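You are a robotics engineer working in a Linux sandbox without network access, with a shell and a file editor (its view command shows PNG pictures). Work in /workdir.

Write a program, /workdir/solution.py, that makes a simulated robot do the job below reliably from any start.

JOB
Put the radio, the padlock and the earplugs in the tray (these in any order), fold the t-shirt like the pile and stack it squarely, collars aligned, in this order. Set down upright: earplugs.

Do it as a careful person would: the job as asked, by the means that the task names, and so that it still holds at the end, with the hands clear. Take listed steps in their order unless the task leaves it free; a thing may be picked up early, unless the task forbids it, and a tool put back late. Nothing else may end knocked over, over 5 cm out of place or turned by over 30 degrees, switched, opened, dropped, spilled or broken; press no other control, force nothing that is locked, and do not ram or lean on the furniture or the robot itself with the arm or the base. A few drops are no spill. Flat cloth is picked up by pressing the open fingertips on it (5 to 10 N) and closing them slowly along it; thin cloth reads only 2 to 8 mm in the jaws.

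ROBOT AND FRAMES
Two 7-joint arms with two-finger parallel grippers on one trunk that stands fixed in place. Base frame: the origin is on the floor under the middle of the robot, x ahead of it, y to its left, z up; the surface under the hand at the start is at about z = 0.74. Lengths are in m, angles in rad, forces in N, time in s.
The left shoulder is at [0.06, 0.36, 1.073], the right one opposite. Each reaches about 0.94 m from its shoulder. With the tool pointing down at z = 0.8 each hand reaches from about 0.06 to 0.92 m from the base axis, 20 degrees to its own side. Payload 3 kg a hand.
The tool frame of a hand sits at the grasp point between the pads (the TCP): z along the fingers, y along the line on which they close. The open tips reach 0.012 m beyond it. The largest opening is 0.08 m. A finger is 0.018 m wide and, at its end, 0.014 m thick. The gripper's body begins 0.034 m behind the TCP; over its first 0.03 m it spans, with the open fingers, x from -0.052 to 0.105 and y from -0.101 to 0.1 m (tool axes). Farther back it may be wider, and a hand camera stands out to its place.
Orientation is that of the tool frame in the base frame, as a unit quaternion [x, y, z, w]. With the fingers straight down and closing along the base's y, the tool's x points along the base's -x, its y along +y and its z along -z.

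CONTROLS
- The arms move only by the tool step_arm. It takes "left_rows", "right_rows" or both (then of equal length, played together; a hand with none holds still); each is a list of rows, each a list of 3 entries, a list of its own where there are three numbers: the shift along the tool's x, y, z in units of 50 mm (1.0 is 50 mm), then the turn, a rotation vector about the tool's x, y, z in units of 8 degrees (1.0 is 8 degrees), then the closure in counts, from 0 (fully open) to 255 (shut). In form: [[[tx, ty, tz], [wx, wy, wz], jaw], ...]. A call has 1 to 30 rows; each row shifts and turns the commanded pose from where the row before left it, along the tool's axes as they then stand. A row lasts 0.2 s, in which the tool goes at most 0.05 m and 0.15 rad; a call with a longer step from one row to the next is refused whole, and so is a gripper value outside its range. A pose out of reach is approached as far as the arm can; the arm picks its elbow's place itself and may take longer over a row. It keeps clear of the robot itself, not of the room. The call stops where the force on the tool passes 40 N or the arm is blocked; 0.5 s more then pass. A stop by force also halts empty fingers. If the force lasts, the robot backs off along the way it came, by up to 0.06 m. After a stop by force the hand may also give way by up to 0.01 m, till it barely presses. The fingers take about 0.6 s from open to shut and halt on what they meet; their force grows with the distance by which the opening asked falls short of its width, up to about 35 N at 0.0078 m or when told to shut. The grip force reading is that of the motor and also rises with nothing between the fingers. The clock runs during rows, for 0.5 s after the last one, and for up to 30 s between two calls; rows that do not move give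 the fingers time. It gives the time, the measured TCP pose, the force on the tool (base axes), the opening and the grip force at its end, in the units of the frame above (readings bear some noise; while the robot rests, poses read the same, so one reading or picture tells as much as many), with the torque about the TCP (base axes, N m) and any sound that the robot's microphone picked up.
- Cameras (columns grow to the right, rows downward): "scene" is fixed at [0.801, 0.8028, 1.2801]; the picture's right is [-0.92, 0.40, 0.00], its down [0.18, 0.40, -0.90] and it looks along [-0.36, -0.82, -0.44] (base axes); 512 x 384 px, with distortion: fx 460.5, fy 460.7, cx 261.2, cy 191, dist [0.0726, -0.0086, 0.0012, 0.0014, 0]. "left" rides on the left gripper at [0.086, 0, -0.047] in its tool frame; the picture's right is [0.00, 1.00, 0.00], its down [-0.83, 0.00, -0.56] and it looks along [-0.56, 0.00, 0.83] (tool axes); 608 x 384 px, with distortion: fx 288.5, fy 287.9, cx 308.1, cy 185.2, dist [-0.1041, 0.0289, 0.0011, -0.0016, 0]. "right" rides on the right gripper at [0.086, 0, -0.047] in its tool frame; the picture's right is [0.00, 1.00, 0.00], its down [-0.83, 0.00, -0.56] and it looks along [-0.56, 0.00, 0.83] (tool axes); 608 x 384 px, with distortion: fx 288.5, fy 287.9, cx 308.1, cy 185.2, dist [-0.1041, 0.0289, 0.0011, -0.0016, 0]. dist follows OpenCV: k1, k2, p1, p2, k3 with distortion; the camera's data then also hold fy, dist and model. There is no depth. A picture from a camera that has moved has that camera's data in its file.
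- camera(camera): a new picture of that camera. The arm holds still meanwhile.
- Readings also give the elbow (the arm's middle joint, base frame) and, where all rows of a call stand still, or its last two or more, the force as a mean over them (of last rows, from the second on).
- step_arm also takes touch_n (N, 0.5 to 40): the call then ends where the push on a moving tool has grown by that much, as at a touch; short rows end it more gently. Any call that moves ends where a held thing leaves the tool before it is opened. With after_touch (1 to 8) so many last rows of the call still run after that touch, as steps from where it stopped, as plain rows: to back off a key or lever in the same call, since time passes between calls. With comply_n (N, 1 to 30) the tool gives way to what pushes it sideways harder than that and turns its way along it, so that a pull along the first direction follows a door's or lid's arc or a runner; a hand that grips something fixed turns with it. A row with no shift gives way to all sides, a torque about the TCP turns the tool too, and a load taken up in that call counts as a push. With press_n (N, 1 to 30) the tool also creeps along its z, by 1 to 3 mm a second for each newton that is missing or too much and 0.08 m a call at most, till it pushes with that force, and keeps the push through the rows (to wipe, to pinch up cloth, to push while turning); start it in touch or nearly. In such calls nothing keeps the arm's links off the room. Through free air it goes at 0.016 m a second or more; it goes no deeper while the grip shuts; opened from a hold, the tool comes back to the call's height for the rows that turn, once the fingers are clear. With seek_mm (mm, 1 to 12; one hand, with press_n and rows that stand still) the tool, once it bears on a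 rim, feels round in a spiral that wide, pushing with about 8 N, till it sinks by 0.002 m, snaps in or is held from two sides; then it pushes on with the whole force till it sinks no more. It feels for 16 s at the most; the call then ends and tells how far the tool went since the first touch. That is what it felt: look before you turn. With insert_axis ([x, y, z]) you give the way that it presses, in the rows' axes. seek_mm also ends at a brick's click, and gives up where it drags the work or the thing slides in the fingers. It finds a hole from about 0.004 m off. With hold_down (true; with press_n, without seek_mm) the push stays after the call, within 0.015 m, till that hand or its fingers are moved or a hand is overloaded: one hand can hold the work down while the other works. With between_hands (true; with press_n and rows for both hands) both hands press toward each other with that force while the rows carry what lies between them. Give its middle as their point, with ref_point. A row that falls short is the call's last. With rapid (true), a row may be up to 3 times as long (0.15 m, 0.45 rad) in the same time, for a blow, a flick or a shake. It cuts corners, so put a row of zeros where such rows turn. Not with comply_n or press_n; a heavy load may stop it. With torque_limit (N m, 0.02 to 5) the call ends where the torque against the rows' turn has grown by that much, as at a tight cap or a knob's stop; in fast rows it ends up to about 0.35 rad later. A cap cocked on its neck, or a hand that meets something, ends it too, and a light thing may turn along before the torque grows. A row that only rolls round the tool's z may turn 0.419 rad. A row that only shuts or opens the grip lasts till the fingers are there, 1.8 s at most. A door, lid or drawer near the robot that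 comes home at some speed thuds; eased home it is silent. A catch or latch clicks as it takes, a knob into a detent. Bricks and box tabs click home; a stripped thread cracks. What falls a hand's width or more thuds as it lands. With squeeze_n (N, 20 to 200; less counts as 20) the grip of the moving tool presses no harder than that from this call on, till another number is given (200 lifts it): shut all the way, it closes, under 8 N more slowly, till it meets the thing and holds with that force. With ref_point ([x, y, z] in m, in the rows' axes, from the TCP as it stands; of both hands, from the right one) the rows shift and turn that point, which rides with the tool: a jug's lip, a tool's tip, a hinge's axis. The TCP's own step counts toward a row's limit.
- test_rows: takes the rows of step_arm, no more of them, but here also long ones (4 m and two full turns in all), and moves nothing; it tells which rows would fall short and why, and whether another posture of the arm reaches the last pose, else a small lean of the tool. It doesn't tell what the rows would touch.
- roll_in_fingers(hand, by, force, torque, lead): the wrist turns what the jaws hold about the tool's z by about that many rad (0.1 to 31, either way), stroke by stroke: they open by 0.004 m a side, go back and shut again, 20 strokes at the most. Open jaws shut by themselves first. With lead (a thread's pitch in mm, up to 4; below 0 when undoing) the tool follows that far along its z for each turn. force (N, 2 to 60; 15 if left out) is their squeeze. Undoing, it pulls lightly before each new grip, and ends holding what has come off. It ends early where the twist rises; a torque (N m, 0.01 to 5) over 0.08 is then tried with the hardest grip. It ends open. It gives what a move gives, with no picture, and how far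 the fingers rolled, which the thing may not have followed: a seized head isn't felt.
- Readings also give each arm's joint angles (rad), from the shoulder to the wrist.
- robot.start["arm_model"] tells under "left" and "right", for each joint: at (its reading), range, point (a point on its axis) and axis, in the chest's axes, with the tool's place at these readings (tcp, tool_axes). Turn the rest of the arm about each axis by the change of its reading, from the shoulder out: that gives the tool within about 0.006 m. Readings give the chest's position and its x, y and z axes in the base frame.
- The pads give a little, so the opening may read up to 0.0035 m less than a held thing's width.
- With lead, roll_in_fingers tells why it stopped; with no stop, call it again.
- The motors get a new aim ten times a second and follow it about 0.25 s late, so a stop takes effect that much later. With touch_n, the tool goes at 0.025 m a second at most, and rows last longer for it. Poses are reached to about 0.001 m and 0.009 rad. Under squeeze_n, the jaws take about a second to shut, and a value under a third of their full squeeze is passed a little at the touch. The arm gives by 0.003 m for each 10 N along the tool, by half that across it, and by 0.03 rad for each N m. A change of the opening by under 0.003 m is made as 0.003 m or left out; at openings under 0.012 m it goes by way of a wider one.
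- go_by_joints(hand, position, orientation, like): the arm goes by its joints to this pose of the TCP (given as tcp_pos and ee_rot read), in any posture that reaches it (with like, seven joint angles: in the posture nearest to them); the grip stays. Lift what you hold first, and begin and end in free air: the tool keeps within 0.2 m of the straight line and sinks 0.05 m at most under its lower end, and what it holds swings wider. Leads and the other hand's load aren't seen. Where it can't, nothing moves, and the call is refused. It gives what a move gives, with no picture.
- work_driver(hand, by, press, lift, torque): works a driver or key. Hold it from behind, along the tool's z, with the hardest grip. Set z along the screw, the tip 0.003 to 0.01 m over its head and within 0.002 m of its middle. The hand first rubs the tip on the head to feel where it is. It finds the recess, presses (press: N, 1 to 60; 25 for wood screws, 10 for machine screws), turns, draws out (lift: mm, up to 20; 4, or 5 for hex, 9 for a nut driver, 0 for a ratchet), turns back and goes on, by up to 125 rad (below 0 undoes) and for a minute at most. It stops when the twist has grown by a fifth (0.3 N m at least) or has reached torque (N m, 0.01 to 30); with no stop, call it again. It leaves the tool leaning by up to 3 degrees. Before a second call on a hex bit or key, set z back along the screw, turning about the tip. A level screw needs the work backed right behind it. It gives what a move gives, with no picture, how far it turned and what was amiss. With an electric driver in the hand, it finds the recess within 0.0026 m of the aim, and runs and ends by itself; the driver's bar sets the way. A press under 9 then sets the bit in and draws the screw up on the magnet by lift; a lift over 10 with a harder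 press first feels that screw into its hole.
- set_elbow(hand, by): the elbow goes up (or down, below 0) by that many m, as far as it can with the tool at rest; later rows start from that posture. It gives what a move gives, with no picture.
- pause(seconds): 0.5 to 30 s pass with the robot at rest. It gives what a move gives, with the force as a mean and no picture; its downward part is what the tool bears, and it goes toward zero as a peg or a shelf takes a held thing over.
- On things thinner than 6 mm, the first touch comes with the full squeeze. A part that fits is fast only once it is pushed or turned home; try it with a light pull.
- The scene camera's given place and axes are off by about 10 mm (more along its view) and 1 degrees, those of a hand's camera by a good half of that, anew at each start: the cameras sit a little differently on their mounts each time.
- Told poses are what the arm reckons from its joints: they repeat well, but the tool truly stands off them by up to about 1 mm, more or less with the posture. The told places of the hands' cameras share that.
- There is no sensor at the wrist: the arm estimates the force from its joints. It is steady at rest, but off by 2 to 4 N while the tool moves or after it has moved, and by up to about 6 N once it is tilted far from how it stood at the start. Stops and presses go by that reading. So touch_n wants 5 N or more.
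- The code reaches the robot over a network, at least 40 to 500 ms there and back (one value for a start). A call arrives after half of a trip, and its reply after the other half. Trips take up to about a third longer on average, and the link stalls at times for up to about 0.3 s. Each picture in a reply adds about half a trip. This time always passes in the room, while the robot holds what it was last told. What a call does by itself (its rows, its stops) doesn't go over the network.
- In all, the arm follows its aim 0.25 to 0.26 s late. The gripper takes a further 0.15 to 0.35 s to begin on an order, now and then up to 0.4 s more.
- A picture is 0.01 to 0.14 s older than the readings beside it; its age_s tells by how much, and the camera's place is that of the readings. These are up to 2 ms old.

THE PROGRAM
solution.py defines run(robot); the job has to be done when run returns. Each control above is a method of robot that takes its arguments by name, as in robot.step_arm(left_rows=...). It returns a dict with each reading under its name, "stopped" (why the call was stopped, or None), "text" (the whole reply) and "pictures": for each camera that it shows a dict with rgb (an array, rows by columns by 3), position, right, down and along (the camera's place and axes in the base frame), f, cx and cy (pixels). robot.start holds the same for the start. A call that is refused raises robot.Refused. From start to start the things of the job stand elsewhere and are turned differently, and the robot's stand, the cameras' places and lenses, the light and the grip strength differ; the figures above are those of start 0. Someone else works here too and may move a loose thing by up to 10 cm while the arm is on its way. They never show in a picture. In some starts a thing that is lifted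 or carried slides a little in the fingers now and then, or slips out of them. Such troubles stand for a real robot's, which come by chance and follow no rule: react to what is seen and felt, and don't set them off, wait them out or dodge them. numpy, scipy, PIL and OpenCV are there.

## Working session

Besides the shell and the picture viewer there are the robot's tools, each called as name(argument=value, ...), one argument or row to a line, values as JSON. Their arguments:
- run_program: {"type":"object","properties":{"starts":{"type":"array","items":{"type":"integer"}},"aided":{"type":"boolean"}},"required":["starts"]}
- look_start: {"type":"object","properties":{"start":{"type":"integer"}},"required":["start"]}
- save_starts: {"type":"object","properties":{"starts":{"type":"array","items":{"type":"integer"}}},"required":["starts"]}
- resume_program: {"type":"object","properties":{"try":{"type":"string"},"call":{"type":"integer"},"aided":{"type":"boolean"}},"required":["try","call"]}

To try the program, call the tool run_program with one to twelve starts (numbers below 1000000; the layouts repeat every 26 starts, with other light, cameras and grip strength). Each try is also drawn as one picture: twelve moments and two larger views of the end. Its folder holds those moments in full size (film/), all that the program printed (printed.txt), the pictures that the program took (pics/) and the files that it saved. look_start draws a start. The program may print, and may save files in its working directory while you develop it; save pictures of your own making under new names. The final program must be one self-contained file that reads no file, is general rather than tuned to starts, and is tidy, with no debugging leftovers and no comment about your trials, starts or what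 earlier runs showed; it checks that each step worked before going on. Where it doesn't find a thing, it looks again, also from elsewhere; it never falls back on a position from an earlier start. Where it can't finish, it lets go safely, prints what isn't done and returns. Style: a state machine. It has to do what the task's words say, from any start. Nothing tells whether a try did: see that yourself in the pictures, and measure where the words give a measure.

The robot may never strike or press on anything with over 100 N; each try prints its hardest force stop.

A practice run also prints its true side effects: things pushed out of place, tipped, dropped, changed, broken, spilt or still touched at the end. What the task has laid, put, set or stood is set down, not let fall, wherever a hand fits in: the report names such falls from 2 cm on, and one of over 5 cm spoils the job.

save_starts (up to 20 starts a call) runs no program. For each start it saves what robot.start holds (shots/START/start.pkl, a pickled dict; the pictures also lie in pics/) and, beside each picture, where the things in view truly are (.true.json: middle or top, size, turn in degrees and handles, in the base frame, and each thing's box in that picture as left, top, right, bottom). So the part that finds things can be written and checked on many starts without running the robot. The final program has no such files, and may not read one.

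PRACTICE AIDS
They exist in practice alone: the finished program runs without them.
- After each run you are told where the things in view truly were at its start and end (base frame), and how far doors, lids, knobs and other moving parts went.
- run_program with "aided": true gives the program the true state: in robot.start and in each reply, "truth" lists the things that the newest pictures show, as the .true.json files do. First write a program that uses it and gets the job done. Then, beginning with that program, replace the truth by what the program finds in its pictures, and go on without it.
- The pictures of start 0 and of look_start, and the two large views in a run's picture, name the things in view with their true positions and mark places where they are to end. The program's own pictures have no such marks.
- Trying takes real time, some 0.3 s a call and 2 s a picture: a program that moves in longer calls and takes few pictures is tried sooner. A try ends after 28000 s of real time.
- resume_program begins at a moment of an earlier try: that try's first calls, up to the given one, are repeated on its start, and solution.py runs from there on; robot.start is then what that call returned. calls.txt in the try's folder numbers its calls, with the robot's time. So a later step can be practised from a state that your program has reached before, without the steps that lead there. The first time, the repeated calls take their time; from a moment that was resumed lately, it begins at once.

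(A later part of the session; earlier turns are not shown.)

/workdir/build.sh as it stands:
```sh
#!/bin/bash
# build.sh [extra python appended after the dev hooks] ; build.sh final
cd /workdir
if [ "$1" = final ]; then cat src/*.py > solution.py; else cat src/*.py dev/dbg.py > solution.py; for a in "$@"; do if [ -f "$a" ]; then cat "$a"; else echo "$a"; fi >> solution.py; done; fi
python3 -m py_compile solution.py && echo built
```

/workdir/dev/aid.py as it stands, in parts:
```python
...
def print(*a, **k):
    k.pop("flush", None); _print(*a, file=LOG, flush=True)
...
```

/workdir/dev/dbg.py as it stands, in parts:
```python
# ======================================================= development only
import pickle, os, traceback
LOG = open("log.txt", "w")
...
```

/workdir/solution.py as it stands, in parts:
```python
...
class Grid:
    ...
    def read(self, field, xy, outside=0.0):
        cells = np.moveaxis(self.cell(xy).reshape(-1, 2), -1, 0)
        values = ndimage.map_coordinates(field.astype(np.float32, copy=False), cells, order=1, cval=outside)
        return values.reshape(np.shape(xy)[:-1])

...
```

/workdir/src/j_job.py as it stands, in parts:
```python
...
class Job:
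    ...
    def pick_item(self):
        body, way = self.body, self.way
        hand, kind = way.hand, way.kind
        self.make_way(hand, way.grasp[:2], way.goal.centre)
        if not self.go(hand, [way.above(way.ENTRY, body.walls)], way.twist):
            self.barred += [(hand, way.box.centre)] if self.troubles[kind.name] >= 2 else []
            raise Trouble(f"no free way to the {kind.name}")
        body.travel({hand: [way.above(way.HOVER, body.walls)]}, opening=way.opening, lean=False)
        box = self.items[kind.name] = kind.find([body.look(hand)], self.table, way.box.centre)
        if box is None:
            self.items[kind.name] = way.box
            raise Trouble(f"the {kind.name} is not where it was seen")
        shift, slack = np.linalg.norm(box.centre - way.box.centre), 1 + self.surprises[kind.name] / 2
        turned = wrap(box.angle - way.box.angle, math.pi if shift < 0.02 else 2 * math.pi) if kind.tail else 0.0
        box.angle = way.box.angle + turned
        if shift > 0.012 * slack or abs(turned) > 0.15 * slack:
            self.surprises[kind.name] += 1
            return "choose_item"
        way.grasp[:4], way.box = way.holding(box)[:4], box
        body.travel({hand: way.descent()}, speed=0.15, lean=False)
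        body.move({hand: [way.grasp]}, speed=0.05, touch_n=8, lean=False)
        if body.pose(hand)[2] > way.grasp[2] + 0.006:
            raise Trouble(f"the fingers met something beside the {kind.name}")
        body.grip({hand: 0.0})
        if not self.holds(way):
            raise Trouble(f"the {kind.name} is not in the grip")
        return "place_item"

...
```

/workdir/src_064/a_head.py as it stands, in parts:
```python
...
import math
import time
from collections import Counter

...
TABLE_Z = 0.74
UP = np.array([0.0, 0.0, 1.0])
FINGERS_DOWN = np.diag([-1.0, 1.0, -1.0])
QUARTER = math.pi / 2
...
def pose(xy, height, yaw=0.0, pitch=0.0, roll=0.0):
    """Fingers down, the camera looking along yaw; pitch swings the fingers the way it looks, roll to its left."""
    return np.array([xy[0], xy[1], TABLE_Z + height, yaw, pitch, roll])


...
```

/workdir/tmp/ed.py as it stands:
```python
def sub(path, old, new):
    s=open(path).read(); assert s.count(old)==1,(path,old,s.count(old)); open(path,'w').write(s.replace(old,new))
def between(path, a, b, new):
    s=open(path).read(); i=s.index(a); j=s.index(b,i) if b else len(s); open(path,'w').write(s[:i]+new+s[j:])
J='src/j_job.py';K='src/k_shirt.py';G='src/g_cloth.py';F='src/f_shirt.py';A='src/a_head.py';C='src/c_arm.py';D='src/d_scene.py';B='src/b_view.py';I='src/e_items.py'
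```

```bash
cd /workdir; cat src/f_shirt.py src/g_cloth.py; head -c 1500 runs/064_start114/calls.txt; ls runs/064_start114/pics | head -5
```

```text
# ---------------------------------------------------------------- the t-shirt

OVERHANG, RUN_UP = 0.04, 0.03
LIFTING = ((0.01, 0.068), (0.035, 0.12), (0.07, 0.17), (0.1, 0.278))
LAYING = ((0.2, 0.278), (0.192, 0.25), (0.15, 0.22), (0.1, 0.19), (0.045, 0.15), (0.0, 0.1), (-0.02, 0.072))
TURNOVER = ((0.68, 0.2), (0.2, 0.215), (-0.28, 0.2), (-0.62, 0.15), (-0.83, 0.1), (-0.99, 0.055), (-1.09, 0.033))


class Shirt:
    """The t-shirt as it shows from above: its outline, its tips and its straight edges."""

    LENGTH, HALF = 0.48, 0.176

    def __init__(self, views, table, centre, solids, height=0.004):
        self.grid = grid = Grid.around(centre, 0.5, 0.002)
        for view, solid in itertools.product(views, solids):
            view.hide([at(c, h) for c in rectangle(solid.centre, solid.angle, solid.half + 0.008)
                       for h in (0.0, solid.height)])
        self.tops = [view.top(grid, height, table is None or table.covers(grid)) for view in views]
        self.seen = np.any([top.seen for top in self.tops], 0)
        bare = np.any([top.seen & ~self.fabric(top) for top in self.tops], 0)
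        parts = blobs(opened(closed(self.seen & ~bare, 1), 1), 0.008 / grid.step ** 2)
        if not parts:
            raise Trouble("the t-shirt is not in view")
        self.mask = filled(parts[0])
        self.outline = grid.outline(self.mask)
        self.centre, self.area = grid.xy[self.mask].mean(0), grid.area(self.mask)

    @staticmethod
    def fabric(top):
        blue = top.seen & (top.blueness - top.redness > 0.13) & (top.blueness > 0.19)
        emblem = top.seen & (top.redness > 0.12) & (top.blueness < 0.0) & grown(opened(blue, 2), 0.02 / top.grid.step)
        return blue | grown(opened(emblem, 1), 1)

    def tips(self, radius=0.022):
        """The corners of the outline, each with the direction from it into the cloth and how blunt it is."""
        kernel = disk(radius / self.grid.step).astype(np.float32)
        cover = cv2.filter2D((self.mask | ~self.seen).astype(np.float32), -1, kernel / kernel.sum())
        cover = self.grid.read(cover, self.outline)
        corners = (cover == ndimage.minimum_filter1d(cover, int(0.06 / self.grid.step), mode="wrap")) & (cover < 0.46)
        inner = self.grid.xy[self.mask]
        return [(tip, unit(inner[np.linalg.norm(inner - tip, axis=1) < radius].mean(0) - tip), blunt)
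                for tip, blunt in zip(self.outline[corners], cover[corners])]

    def tip(self, merit):
        """The corner of most merit, of which the sharper ones get a little more, and the way into the cloth."""
        tips = self.tips()
        if not tips:
            raise Trouble("the t-shirt shows no tip")
        return max(tips, key=lambda t: merit(t[0]) - 0.25 * t[2])[:2]

    def reach(self, origin, way, offsets):
        """How far the cloth reaches from origin along way, on parallel lines so far to the left."""
        steps = np.arange(-0.3, 0.6, 0.001)
        points = origin + np.asarray(offsets)[:, None, None] * left_of(way) + steps[:, None] * way
        return np.where(self.grid.read(self.mask, points) > 0.5, steps, -0.3).max(1)

    def edge(self, origin, way, first, last):
        """A stretch of the edge that faces way: its distance, its turn and how far it strays from straight."""
        offsets = np.linspace(first, last, 24)
        reach = self.reach(origin, way, offsets)
        slope = np.median((reach[12:] - reach[:12]) / (offsets[12:] - offsets[:12]))
        rest = reach - slope * (offsets - offsets.mean())
        return np.median(rest), -math.atan(slope), np.percentile(np.abs(rest - np.median(rest)), 90)

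    def body(self, inward, length):
        """The box from the edge nearest the robot over so much of both sides; None unless all three are straight."""
        along = inward
        for _ in range(3):
            left, right = (self.outline[np.argmax(self.outline @ (side * left_of(along) - along))] for side in (1, -1))
            along = -left_of(unit(left - right))
        origin, half = (left + right) / 2, np.linalg.norm(left - right) / 2
        for _ in range(3):
            across = left_of(along)
            near = self.edge(origin, -along, -0.8 * half, 0.8 * half)
            left, right = self.edge(origin, across, -length, -0.03), self.edge(origin, -across, 0.03, length)
            origin, half = origin - near[0] * along + (left[0] - right[0]) / 2 * across, (left[0] + right[0]) / 2
            turns = np.array([near[1], left[1], right[1]])
            along = heading(angle_of(along) + np.average(turns, weights=np.square([1.6 * half, length, length])))
        if half < 0.05 or max(near[2], left[2], right[2]) > 0.018 or np.ptp(turns) > 0.5 or along @ inward < 0.6:
            return None
        end = self.reach(origin, along, np.linspace(-0.07, 0.07, 15)).max()
        return Solid(origin + end / 2 * along, angle_of(along), (end / 2, half), 0.0)

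    def printed(self):
        """The print, from a view that shows its words if there is one; None where it does not show."""
        marks = [mark for mark in (lettering(top, self.mask) for top in self.tops) if mark]
        return min(marks, key=lambda mark: mark.angle is None, default=None)

    def neck(self, box):
        """The point midway between the collar's two tips at the far end of a box; None unless both show."""
        offsets = np.arange(-0.12, 0.1201, 0.002)
        reach = ndimage.uniform_filter1d(self.reach(box.centre, box.along, offsets), 3)
        peak = sum(np.minimum(reach - np.roll(reach, shift), 0.012) for shift in (-9, 9))
        pairs = [(min(peak[i], peak[j]) + (reach[i] + reach[j]) / 2 - np.median(reach[i + 12:j - 11]), i, j)
                 for i in range(9, 60) for j in range(i + 46, min(i + 60, len(offsets) - 9))
                 if abs(reach[i] - reach[j]) < 0.025]
        relief, i, j = max(pairs, default=(0, 0, 0))
        return box.point((reach[i] + reach[j]) / 2, (offsets[i] + offsets[j]) / 2) if relief > 0.014 else None

    def midline(self, box):
        """The box moved and turned so that its axis runs midway between the cloth's two sides."""
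        stations = np.linspace(0.03 - box.half[0], box.half[0] - 0.06, 24)
        left, right = (self.reach(box.centre, side * left_of(box.along), -side * stations) for side in (1, -1))
        shown = left + right > 0.14
        if shown.sum() < 8:
            return box
        slope, offset = np.polyfit(stations[shown], (left - right)[shown] / 2, 1)
        return Solid(box.point(0, offset), box.angle + math.atan(slope), box.half, box.height)

    def jut(self, box, side):
        """By how much the cloth sticks out beyond the run of a box's left or right side."""
        reach = self.reach(box.centre, side * left_of(box.along), np.linspace(-1.1, 1.1, 54) * box.half[0])
        return reach.max() - np.median(reach[8:-8])

    def packet(self):
        """The box of the t-shirt folded in half, pointing toward its collar; None if it is not such a packet."""
        box, mark = box_around(self.grid, self.mask, 0.03), self.printed()
        if mark is None or mark.angle is None or not 0.08 < box.half[1] < box.half[0] < 0.15 or self.area < 3 * box.half.prod():
            return None
        box = box.fitted(self.grid, np.where(self.mask, 1, -1) * self.seen, free=True)
        quarters = round(wrap(mark.angle - box.angle) / QUARTER)
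        return Solid(box.centre, wrap(box.angle + quarters * QUARTER), np.roll(box.half, quarters), box.height)


class ClothMoves:
    """The ways in which the hands take, carry and push cloth."""

    def __init__(self, body):
        self.body, self.taken = body, {}

    def yaw(self, hand, places, closing, near=None):
        """A yaw at which the fingers close along a direction and the camera stays off the table at these places."""
        arm, near = self.body.arms[hand], self.body.pose(hand)[3] if near is None else near

        def cost(yaw):
            dip = max(arm.leaned(pose(xy, 0.016, yaw))[4] for xy in places)
            return abs(yaw - near) + 100 * max(0.0, dip - 0.15)

        return min(arm.yaws(np.mean(places, 0), angle_of(closing) + QUARTER, math.pi), key=cost)

    def tip_grip(self, hand, tip, into, inset, near):
        """A grip on a tip; where the hand has to lean to get there, it closes square to its lean."""
        place, arm = tip + inset * into, self.body.arms[hand]
        closing = left_of(into if arm.lean(pose(place, 0.017)) < 0.05 else place - arm.shoulder[:2])
        return pose(place, 0.017, self.yaw(hand, [place], closing, near)), np.zeros(2)

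    def pinch(self, grips, opening, press=7, floor=0.0, least=0.0):
        """Take cloth with each of the hands; one that gets none, or less than so thick, tries again with a wider reach."""
        body = self.body
        self.taken.update({h: p for h, (p, _) in grips.items()})
        for attempt in range(3):
            self.gather({h: (p - np.r_[0.004 * attempt * out, 0, 0, 0, 0], out) for h, (p, out) in grips.items()},
                        opening + 0.009 * attempt, press + attempt, floor, 0.04 if attempt else 0.13)
            grips = {h: grip for h, grip in grips.items() if not self.holds(h) or attempt == 0 and body.gap(h) < least}
            if not grips:
                return
            body.move({h: [raised(body.pose(h), floor + 0.04)] for h in grips}, speed=0.1, opening=opening)
        raise Trouble("the fingers took no cloth")

    def gather(self, grips, opening, press, floor, approach):
        """Press the open fingers on cloth and close them.

        Each hand's grip is the pose where its fingers are to meet and the way to the finger that is to do the
        moving; where that is zero, both move alike.
        """
        body = self.body
        starts = {h: p + np.r_[out * opening / 2, 0, 0, 0, 0] for h, (p, out) in grips.items()}
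        if max(body.arms[h].lean(p) for h, p in starts.items()) > 0.5:
            raise Trouble("the cloth lies out of reach")
        body.travel({h: [raised(p, floor + approach), raised(p, floor + min(approach, 0.06))] for h, p in starts.items()},
                    speed=0.35, spin=1.6, opening=opening)
        body.move({h: [raised(p, floor + 0.022)] for h, p in starts.items()}, speed=0.15)
        rows = {}
        for hand, (_, out) in grips.items():
            shift = body.axes(hand).T @ np.r_[-out * opening / 8, 0] / 0.05 + (0.004, 0, 0)
            closing = [[shift.tolist(), [0, 0, 0], body.counts(opening * share)] for share in (0.75, 0.5, 0.25, 0.0)]
            rows[hand + "_rows"] = ([[[0, 0, 0], [0, 0, 0], body.jaws[hand]]] * 4 + closing
                                    + [[[-0.004, 0, 0], [0, 0, 0], 255]] * 3)
            body.jaws[hand] = 255
        body.reply = body.robot.step_arm(**rows, press_n=press)

    def holds(self, hand):
        return self.body.jaws[hand] == 255 and self.body.gap(hand) > 0.0012

    def carry(self, paths, **options):
        arrived = self.body.move(paths, **options)
        if not arrived and all(self.holds(h) and np.linalg.norm(self.body.pose(h)[:3] - p[-1][:3]) < 0.05
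                               for h, p in paths.items()):
            self.body.move({h: p[-1:] for h, p in paths.items()}, speed=0.1)
            arrived = all(np.linalg.norm(self.body.pose(h)[:3] - p[-1][:3]) < 0.02 for h, p in paths.items())
        if not all(map(self.holds, paths)):
            raise Trouble("the cloth left the fingers")
        if not arrived:
            raise Trouble(f"the cloth did not arrive ({self.body.reply['stopped'] or 'out of reach'})")

    def release(self, hands, opening=0.03):
        body = self.body
        body.play({h: [body.pose(h) + (0, 0, rise, 0, 0, 0) for rise in (0.001, 0.003, 0.004)] for h in hands},
                  {h: [body.counts(opening)] * 3 for h in hands})

    def put_back(self):
        """Bring what the hands still hold back to where they took it, and let go there."""
        here = {h: self.body.pose(h) for h in HANDS if self.holds(h)}
        if here:
            self.body.move({h: [raised(self.taken[h], min(0.15, p[2] - TABLE_Z)), raised(self.taken[h], 0.025)]
                            for h, p in here.items()}, speed=0.15)
            self.release(here)

    def slide(self, hand, path, heights=(0.028, 0.022), press=5, speed=0.125):
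        """Press the open fingers on cloth at the path's first pose and push it over the table along the rest.

        The fingers feel for the cloth between the two heights.
        """
        body, (high, low) = self.body, heights
        body.travel({hand: [raised(path[0], high + 0.11), raised(path[0], high + 0.04)]}, speed=0.35, spin=1.6, opening=0.08)
        body.move({hand: [raised(path[0], high)]}, speed=0.15)
        body.move({hand: [raised(path[0], low)]}, touch_n=7)
        here = body.pose(hand)
        steps = [here] * 3 + body.sample({hand: [raised(p, here[2] - TABLE_Z) for p in path[1:]]}, 0.2 * speed, 0.14)[hand]
        body.play({hand: steps}, {hand: [0] * len(steps)}, press_n=press)
        body.travel({hand: [raised(body.pose(hand), high + 0.11)]})

    @staticmethod
    def contact(pile, way):
        """Where open fingers meet the pile either side of the line through its middle, and the angle they face."""
        def entry(offset):
            line = pile.centre + offset * left_of(way) - np.arange(0, 0.25, 0.001)[:, None] * way
            return line[np.argmax(pile.distance(line) > 0)]

        left, right = min(((entry(d), entry(-d)) for d in np.arange(0.02, 0.042, 0.002)),
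                          key=lambda ends: abs(np.linalg.norm(ends[0] - ends[1]) - 0.08))
        return (left + right) / 2, angle_of(left - right) - QUARTER

    def pusher(self, pile, way, run_up=RUN_UP):
        """The left hand's pose, a little behind the pile, from which it pushes that one way."""
        (touch, facing), arm = self.contact(pile, way), self.body.arms["left"]
        place = touch - 0.01 * heading(facing) - run_up * way
        yaw = next(yaw for miss in sorted(np.arange(-0.5, 0.5, 0.05), key=abs) for yaw in arm.yaws(place, facing + miss))
        poses = [pose(place, 0.0195, yaw, pitch) for pitch in (0.0, -0.08, -0.16)]
        return next((p for p in poses if arm.LEAST_SPAN < arm.span(p) <= arm.SPAN), poses[-1])

    def hovering(self, p, height):
        """The pusher's pose at a height; where the arm would fold too tightly, the wrist leans ahead."""
        arm = self.body.arms["left"]
        poses = [raised(p, height) - (0, 0, 0, 0, pitch, 0) for pitch in np.arange(0, 0.5, 0.05)]
        return next((p for p in poses if arm.span(p) > arm.LEAST_SPAN + 0.02), poses[-1])

    def can_shove(self, pile, way, clutter):
        """Whether the left hand reaches behind the pile, with its fingers clear of these points."""
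        start = self.pusher(pile, way)
        fingers = Solid(start[:2], start[3], (0.009, 0.054), 0.0)
        return self.body.arms["left"].lean(start) < 0.03 and fingers.distance(clutter).min(initial=1.0) > 0.012

    def shove(self, pile, shift, twist=0.0, run_up=RUN_UP):
        """Come down behind the pile, push and steer it over the table and draw back; give the pile as it should stand."""
        body, way = self.body, unit(shift)
        start, ahead = self.pusher(pile, way, run_up), np.r_[way, 0, 0, 0, 0]
        touch, goal = start + run_up * ahead, Solid(pile.centre + shift, pile.angle + twist, pile.half, pile.height)
        end = np.r_[goal.point(*pile.local(touch[:2])), touch[2], touch[3] + twist, touch[4:]]
        body.travel({"left": [self.hovering(start, h) for h in (0.17, 0.1)]}, speed=0.35, spin=1.6, opening=0.08)
        body.move({"left": [self.hovering(start, 0.055)]}, speed=0.12)
        if body.move({"left": [start]}, touch_n=11):
            body.move({"left": [touch, end]}, speed=0.07)
        here = body.pose("left")
        body.travel({"left": [here - 0.005 * ahead] + [self.hovering(here - 0.02 * ahead, h) for h in (0.06, 0.17)]})
        share = max(0.0, (here - touch) @ ahead / ((end - touch) @ ahead))
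        return Solid(pile.centre + share * shift, pile.angle + share * twist, pile.half, pile.height)

    def leg(self, pile, goal):
        """The next push on a flat side that brings the pile to a goal; None if it is near enough.

        The pile goes along its length first, as far as the hand still reaches the side from which it is pushed across.
        """
        gaps = pile.local(goal)
        ahead, aside = np.where((gaps > 0.016) | (gaps < -0.035), gaps + 0.007 * np.sign(gaps), 0.0)
        across = aside * left_of(pile.along)
        if aside and ahead > 0:
            ahead = next((part for part in np.arange(ahead, 0.02, -0.01) if not any(
                self.pusher(pile.shifted(part * pile.along + done), unit(across))[4] for done in (0, across))), 0.0)
        return ahead * pile.along if ahead else across if aside else None

    @staticmethod
    def arc(start, end, yaw, pitch=0.0, land=0.024, lift=0.8, count=7):
        """The way of an edge that is turned over from start to end."""
        radius = np.linalg.norm(end - start) / 2
        return [pose(start + (end - start) * (1 - math.cos(t)) / 2,
                     0.016 + lift * radius * math.sin(t) + (land - 0.016) * t / math.pi, yaw, pitch)
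                for t in np.linspace(0, math.pi, count)[1:]]
1 2.5 s go_by_joints
2 2.8 s camera
3 5.4 s go_by_joints
4 5.7 s camera
5 9.1 s go_by_joints
6 9.4 s camera
7 13.6 s go_by_joints
8 13.9 s camera
9 17.0 s go_by_joints
10 17.3 s camera
11 20.1 s go_by_joints
12 20.4 s camera
13 24.1 s go_by_joints
14 24.4 s camera
15 36.6 s go_by_joints
16 37.8 s step_arm
17 38.2 s camera
18 39.8 s step_arm
19 42.1 s step_arm
20 44.0 s step_arm
21 45.4 s step_arm
22 48.1 s step_arm
23 48.4 s camera
24 53.6 s step_arm
25 55.3 s step_arm
26 57.0 s step_arm
27 57.4 s camera
28 59.0 s step_arm
29 61.9 s go_by_joints
30 63.1 s step_arm
31 63.4 s camera
32 65.2 s step_arm
33 67.0 s step_arm
34 69.0 s step_arm
35 70.4 s step_arm
36 76.8 s step_arm
37 77.1 s camera
38 82.1 s step_arm
39 83.7 s step_arm
40 85.3 s step_arm
41 85.6 s camera
42 87.8 s go_by_joints
43 89.0 s step_arm
44 92.8 s go_by_joints
45 94.0 s step_arm
46 94.3 s camera
47 96.1 s step_arm
48 98.4 s step_arm
49 100.3 s step_arm
50 101.8 s step_arm
51 106.0 s step_arm
52 106.3 s camera
53 111.5 s step_arm
54 113.3 s step_arm
55 114.7 s step_arm
56 115.0 s camera
57 116.5 s step_arm
58 120.4 s go_by_joints
59 123.1 s go_by_joints
60 123.4 s camera
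61 123.9 s camera
62 126.8 s go_by_joints
63 130.3 s go_by_joints
64 130.6 s camera
65 134.0 s step_arm
66 135.2 s step_arm
67 144.1 s step_arm
68 147.9 s step_arm
69 150.3 s step_arm
70 150.7 s camera
71 153.1 s step_arm
72 154.5 s step_arm
73 159.1 s step_arm
74 162.6 s step_arm
75 166.2 s step_arm
76 167.7 s step_arm
77 169.4 s step_arm
78 000_left.json
000_left.png
000_right.json
000_right.png
000_scene.json
```

```bash
cd /workdir; ./build.sh final; python3 - <<'E'
import ast,re,collections
src=open('solution.py').read(); t=ast.parse(src)
words=collections.Counter(re.findall(r'[A-Za-z_][A-Za-z_0-9]*',src))
for n in ast.walk(t):
    if isinstance(n,(ast.FunctionDef,ast.ClassDef)) and words[n.name]<2: print('unused def',n.name)
    if isinstance(n,ast.Name) and isinstance(n.ctx,ast.Store) and words[n.id]<2: print('unused name',n.id,n.lineno)
    if isinstance(n,ast.Attribute) and isinstance(n.ctx,ast.Store) and words[n.attr]<2: print('unused attr',n.attr,n.lineno)
    if isinstance(n,ast.FunctionDef):
        names=[x.id for x in ast.walk(n) if isinstance(x,ast.Name) and isinstance(x.ctx,ast.Load)]
        for a in n.args.args:
            if a.arg not in names and a.arg not in('self','cls'): print('unused arg',n.name,a.arg)
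        for x in ast.walk(n):
            if isinstance(x,ast.Name) and isinstance(x.ctx,ast.Store) and x.id not in names and x.id!='_': print('unused local',n.name,x.id)
loads={x.attr for x in ast.walk(t) if isinstance(x,ast.Attribute) and isinstance(x.ctx,ast.Load)}
print({x.attr for x in ast.walk(t) if isinstance(x,ast.Attribute) and isinstance(x.ctx,ast.Store)}-loads)
print([ (i+1,len(l)) for i,l in enumerate(src.split('\n')) if len(l)>130])
E
grep -n "time\.\|open(\|truth\|#" solution.py | grep -v "# ---" | head -20; python3 -m pyflakes solution.py 2>&1 | head
```

```text
built
unused name UP 17
set()
[(1854, 131)]
1595:            if way.blocks % 2 == 0:  # what juts from the thing may point the other way
python3.13: No module named pyflakes
```

```bash
cd /workdir; export PYTHONPATH=$PYTHONPATH:tmp; python3 - <<'E'
from ed import *
sub(A,"import time\n","")
sub(A,"UP = np.array([0.0, 0.0, 1.0])\n","")
sub('dev/dbg.py',"import pickle, os, traceback","import pickle, os, traceback, time")
between(G,"    @staticmethod\n    def arc(","\x00","") if False else None
s=open(G).read()
i=s.index("    @staticmethod\n    def arc(")
s=s[:i]+'''    @staticmethod
    def arc(start, end, yaw):
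        """The way of an edge that is turned over from start to end."""
        radius = np.linalg.norm(end - start) / 2
        return [pose(start + (end - start) * (1 - math.cos(t)) / 2, 0.016 + 0.8 * radius * math.sin(t) + 0.008 * t / math.pi, yaw)
                for t in np.linspace(0, math.pi, 7)[1:]]
'''
open(G,'w').write(s)
sub(J,'f"the {kind.name} is not in the grip"','f"the fingers did not get the {kind.name}"')
sub(J,'f"the {kind.name} is not where it was seen"','f"no sign of the {kind.name} in the place last seen"')
E
grep -n "arc(" src/*.py; ls runs | grep -E "start(21|47|73|99|125)$"; ls shots/21 shots/21/pics; cat shots/21/pics/000_scene.true.json | head -c 2500
```

```text
src/g_cloth.py:161:    def arc(start, end, yaw):
src/k_shirt.py:246:        self.cloth.carry({hand: self.cloth.arc(grip, landing, yaw)}, speed=0.12)
004_start21
039_start21
055_start73
shots/21:
pics
start.pkl

shots/21/pics:
000_left.json
000_left.png
000_left.true.json
000_right.json
000_right.png
000_right.true.json
000_scene.json
000_scene.png
000_scene.true.json
{"time_s": 0.0, "things": [{"name": "radio", "centre": [0.691, 0.108, 0.755], "size": [0.05, 0.138, 0.03], "yaw": -125.0, "tilt": 0, "foot_top_z": [0.74, 0.77], "box": [179, 196, 224, 218]}, {"name": "shirt tray", "top": [0.877, 0.24, 0.744], "size": [0.184, 0.204], "yaw": -45.0}, {"name": "padlock", "centre": [0.626, 0.294, 0.75], "size": [0.038, 0.081, 0.02], "yaw": -163.0, "tilt": 0, "foot_top_z": [0.74, 0.76], "box": [199, 227, 216, 246]}, {"name": "earplugs", "centre": [0.373, 0.595, 0.762], "size": [0.044, 0.044, 0.045], "yaw": 36.0, "tilt": 0, "foot_top_z": [0.74, 0.785], "box": [302, 292, 331, 331]}, {"name": "blue t-shirt", "centre": [0.607, 0.508, 0.77], "corners": [[0.477, 0.476, 0.755], [0.692, 0.445, 0.753], [0.696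, 0.586, 0.746], [0.52, 0.559, 0.749]], "top_z": 0.828, "own_corners": [[0.549, 0.451, 0.742], [0.625, 0.483, 0.744], [0.674, 0.453, 0.741], [0.502, 0.505, 0.741]], "lies_open": 0.17, "neck": [0.679, 0.58, 0.75], "box": [123, 239, 262, 313]}, {"name": "folded blue t-shirt", "centre": [0.313, 0.815, 0.771], "size": [0.215, 0.244, 0.021], "yaw": -12.0, "tilt": 0, "foot_top_z": [0.761, 0.781], "box": [283, 339, 460, 389]}, {"name": "folded blue t-shirt", "centre": [0.31, 0.825, 0.75], "size": [0.215, 0.244, 0.021], "yaw": -15.0, "tilt": 0, "foot_top_z": [0.738, 0.762]}]}
```

View /workdir/shots/21/pics/000_scene.png

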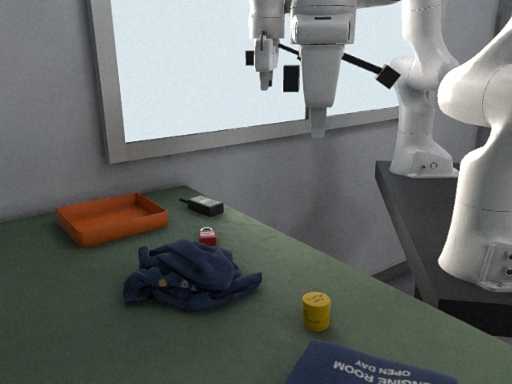

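```bash
cd /workdir; export PYTHONPATH=$PYTHONPATH:tmp; python3 - <<'E'
from ed import *
sub(G,'''        return [pose(start + (end - start) * (1 - math.cos(t)) / 2, 0.016 + 0.8 * radius * math.sin(t) + 0.008 * t / math.pi, yaw)
                for t''','''        return [pose(start + (end - start) * (1 - math.cos(t)) / 2,
                     0.016 + 0.8 * radius * math.sin(t) + 0.008 * t / math.pi, yaw)
                for t''')
E
./build.sh final; awk 'length>126{print NR": "length}' solution.py; grep -nE "\btime\b|\bUP\b" solution.py; python3 - <<'E'
import symtable,builtins
src=open('solution.py').read(); g={}; exec(src,g)
def walk(t):
    for s in t.get_symbols():
        if s.is_global() and s.is_referenced() and s.get_name() not in g and not hasattr(builtins,s.get_name()): print('undefined',s.get_name(),t.get_name())
    for c in t.get_children(): walk(c)
walk(symtable.symtable(src,'s','exec'))
import random
r=random.SystemRandom(); x=[r.randrange(1000,1000000) for _ in range(12)]; print(x,[v%26 for v in x])
E
cp -r src src_066
```

```text
built
1137: 128
1316: 127
1436: 127
1518: 127
1852: 131
1899: 128
1913: 127
2068: 129
undefined self top
undefined grid top
undefined height top
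undefined within top
[388276, 44545, 536986, 241943, 14999, 398202, 414244, 563092, 348147, 278871, 393056, 814724] [18, 7, 8, 13, 23, 12, 12, 10, 7, 21, 14, 14]
```

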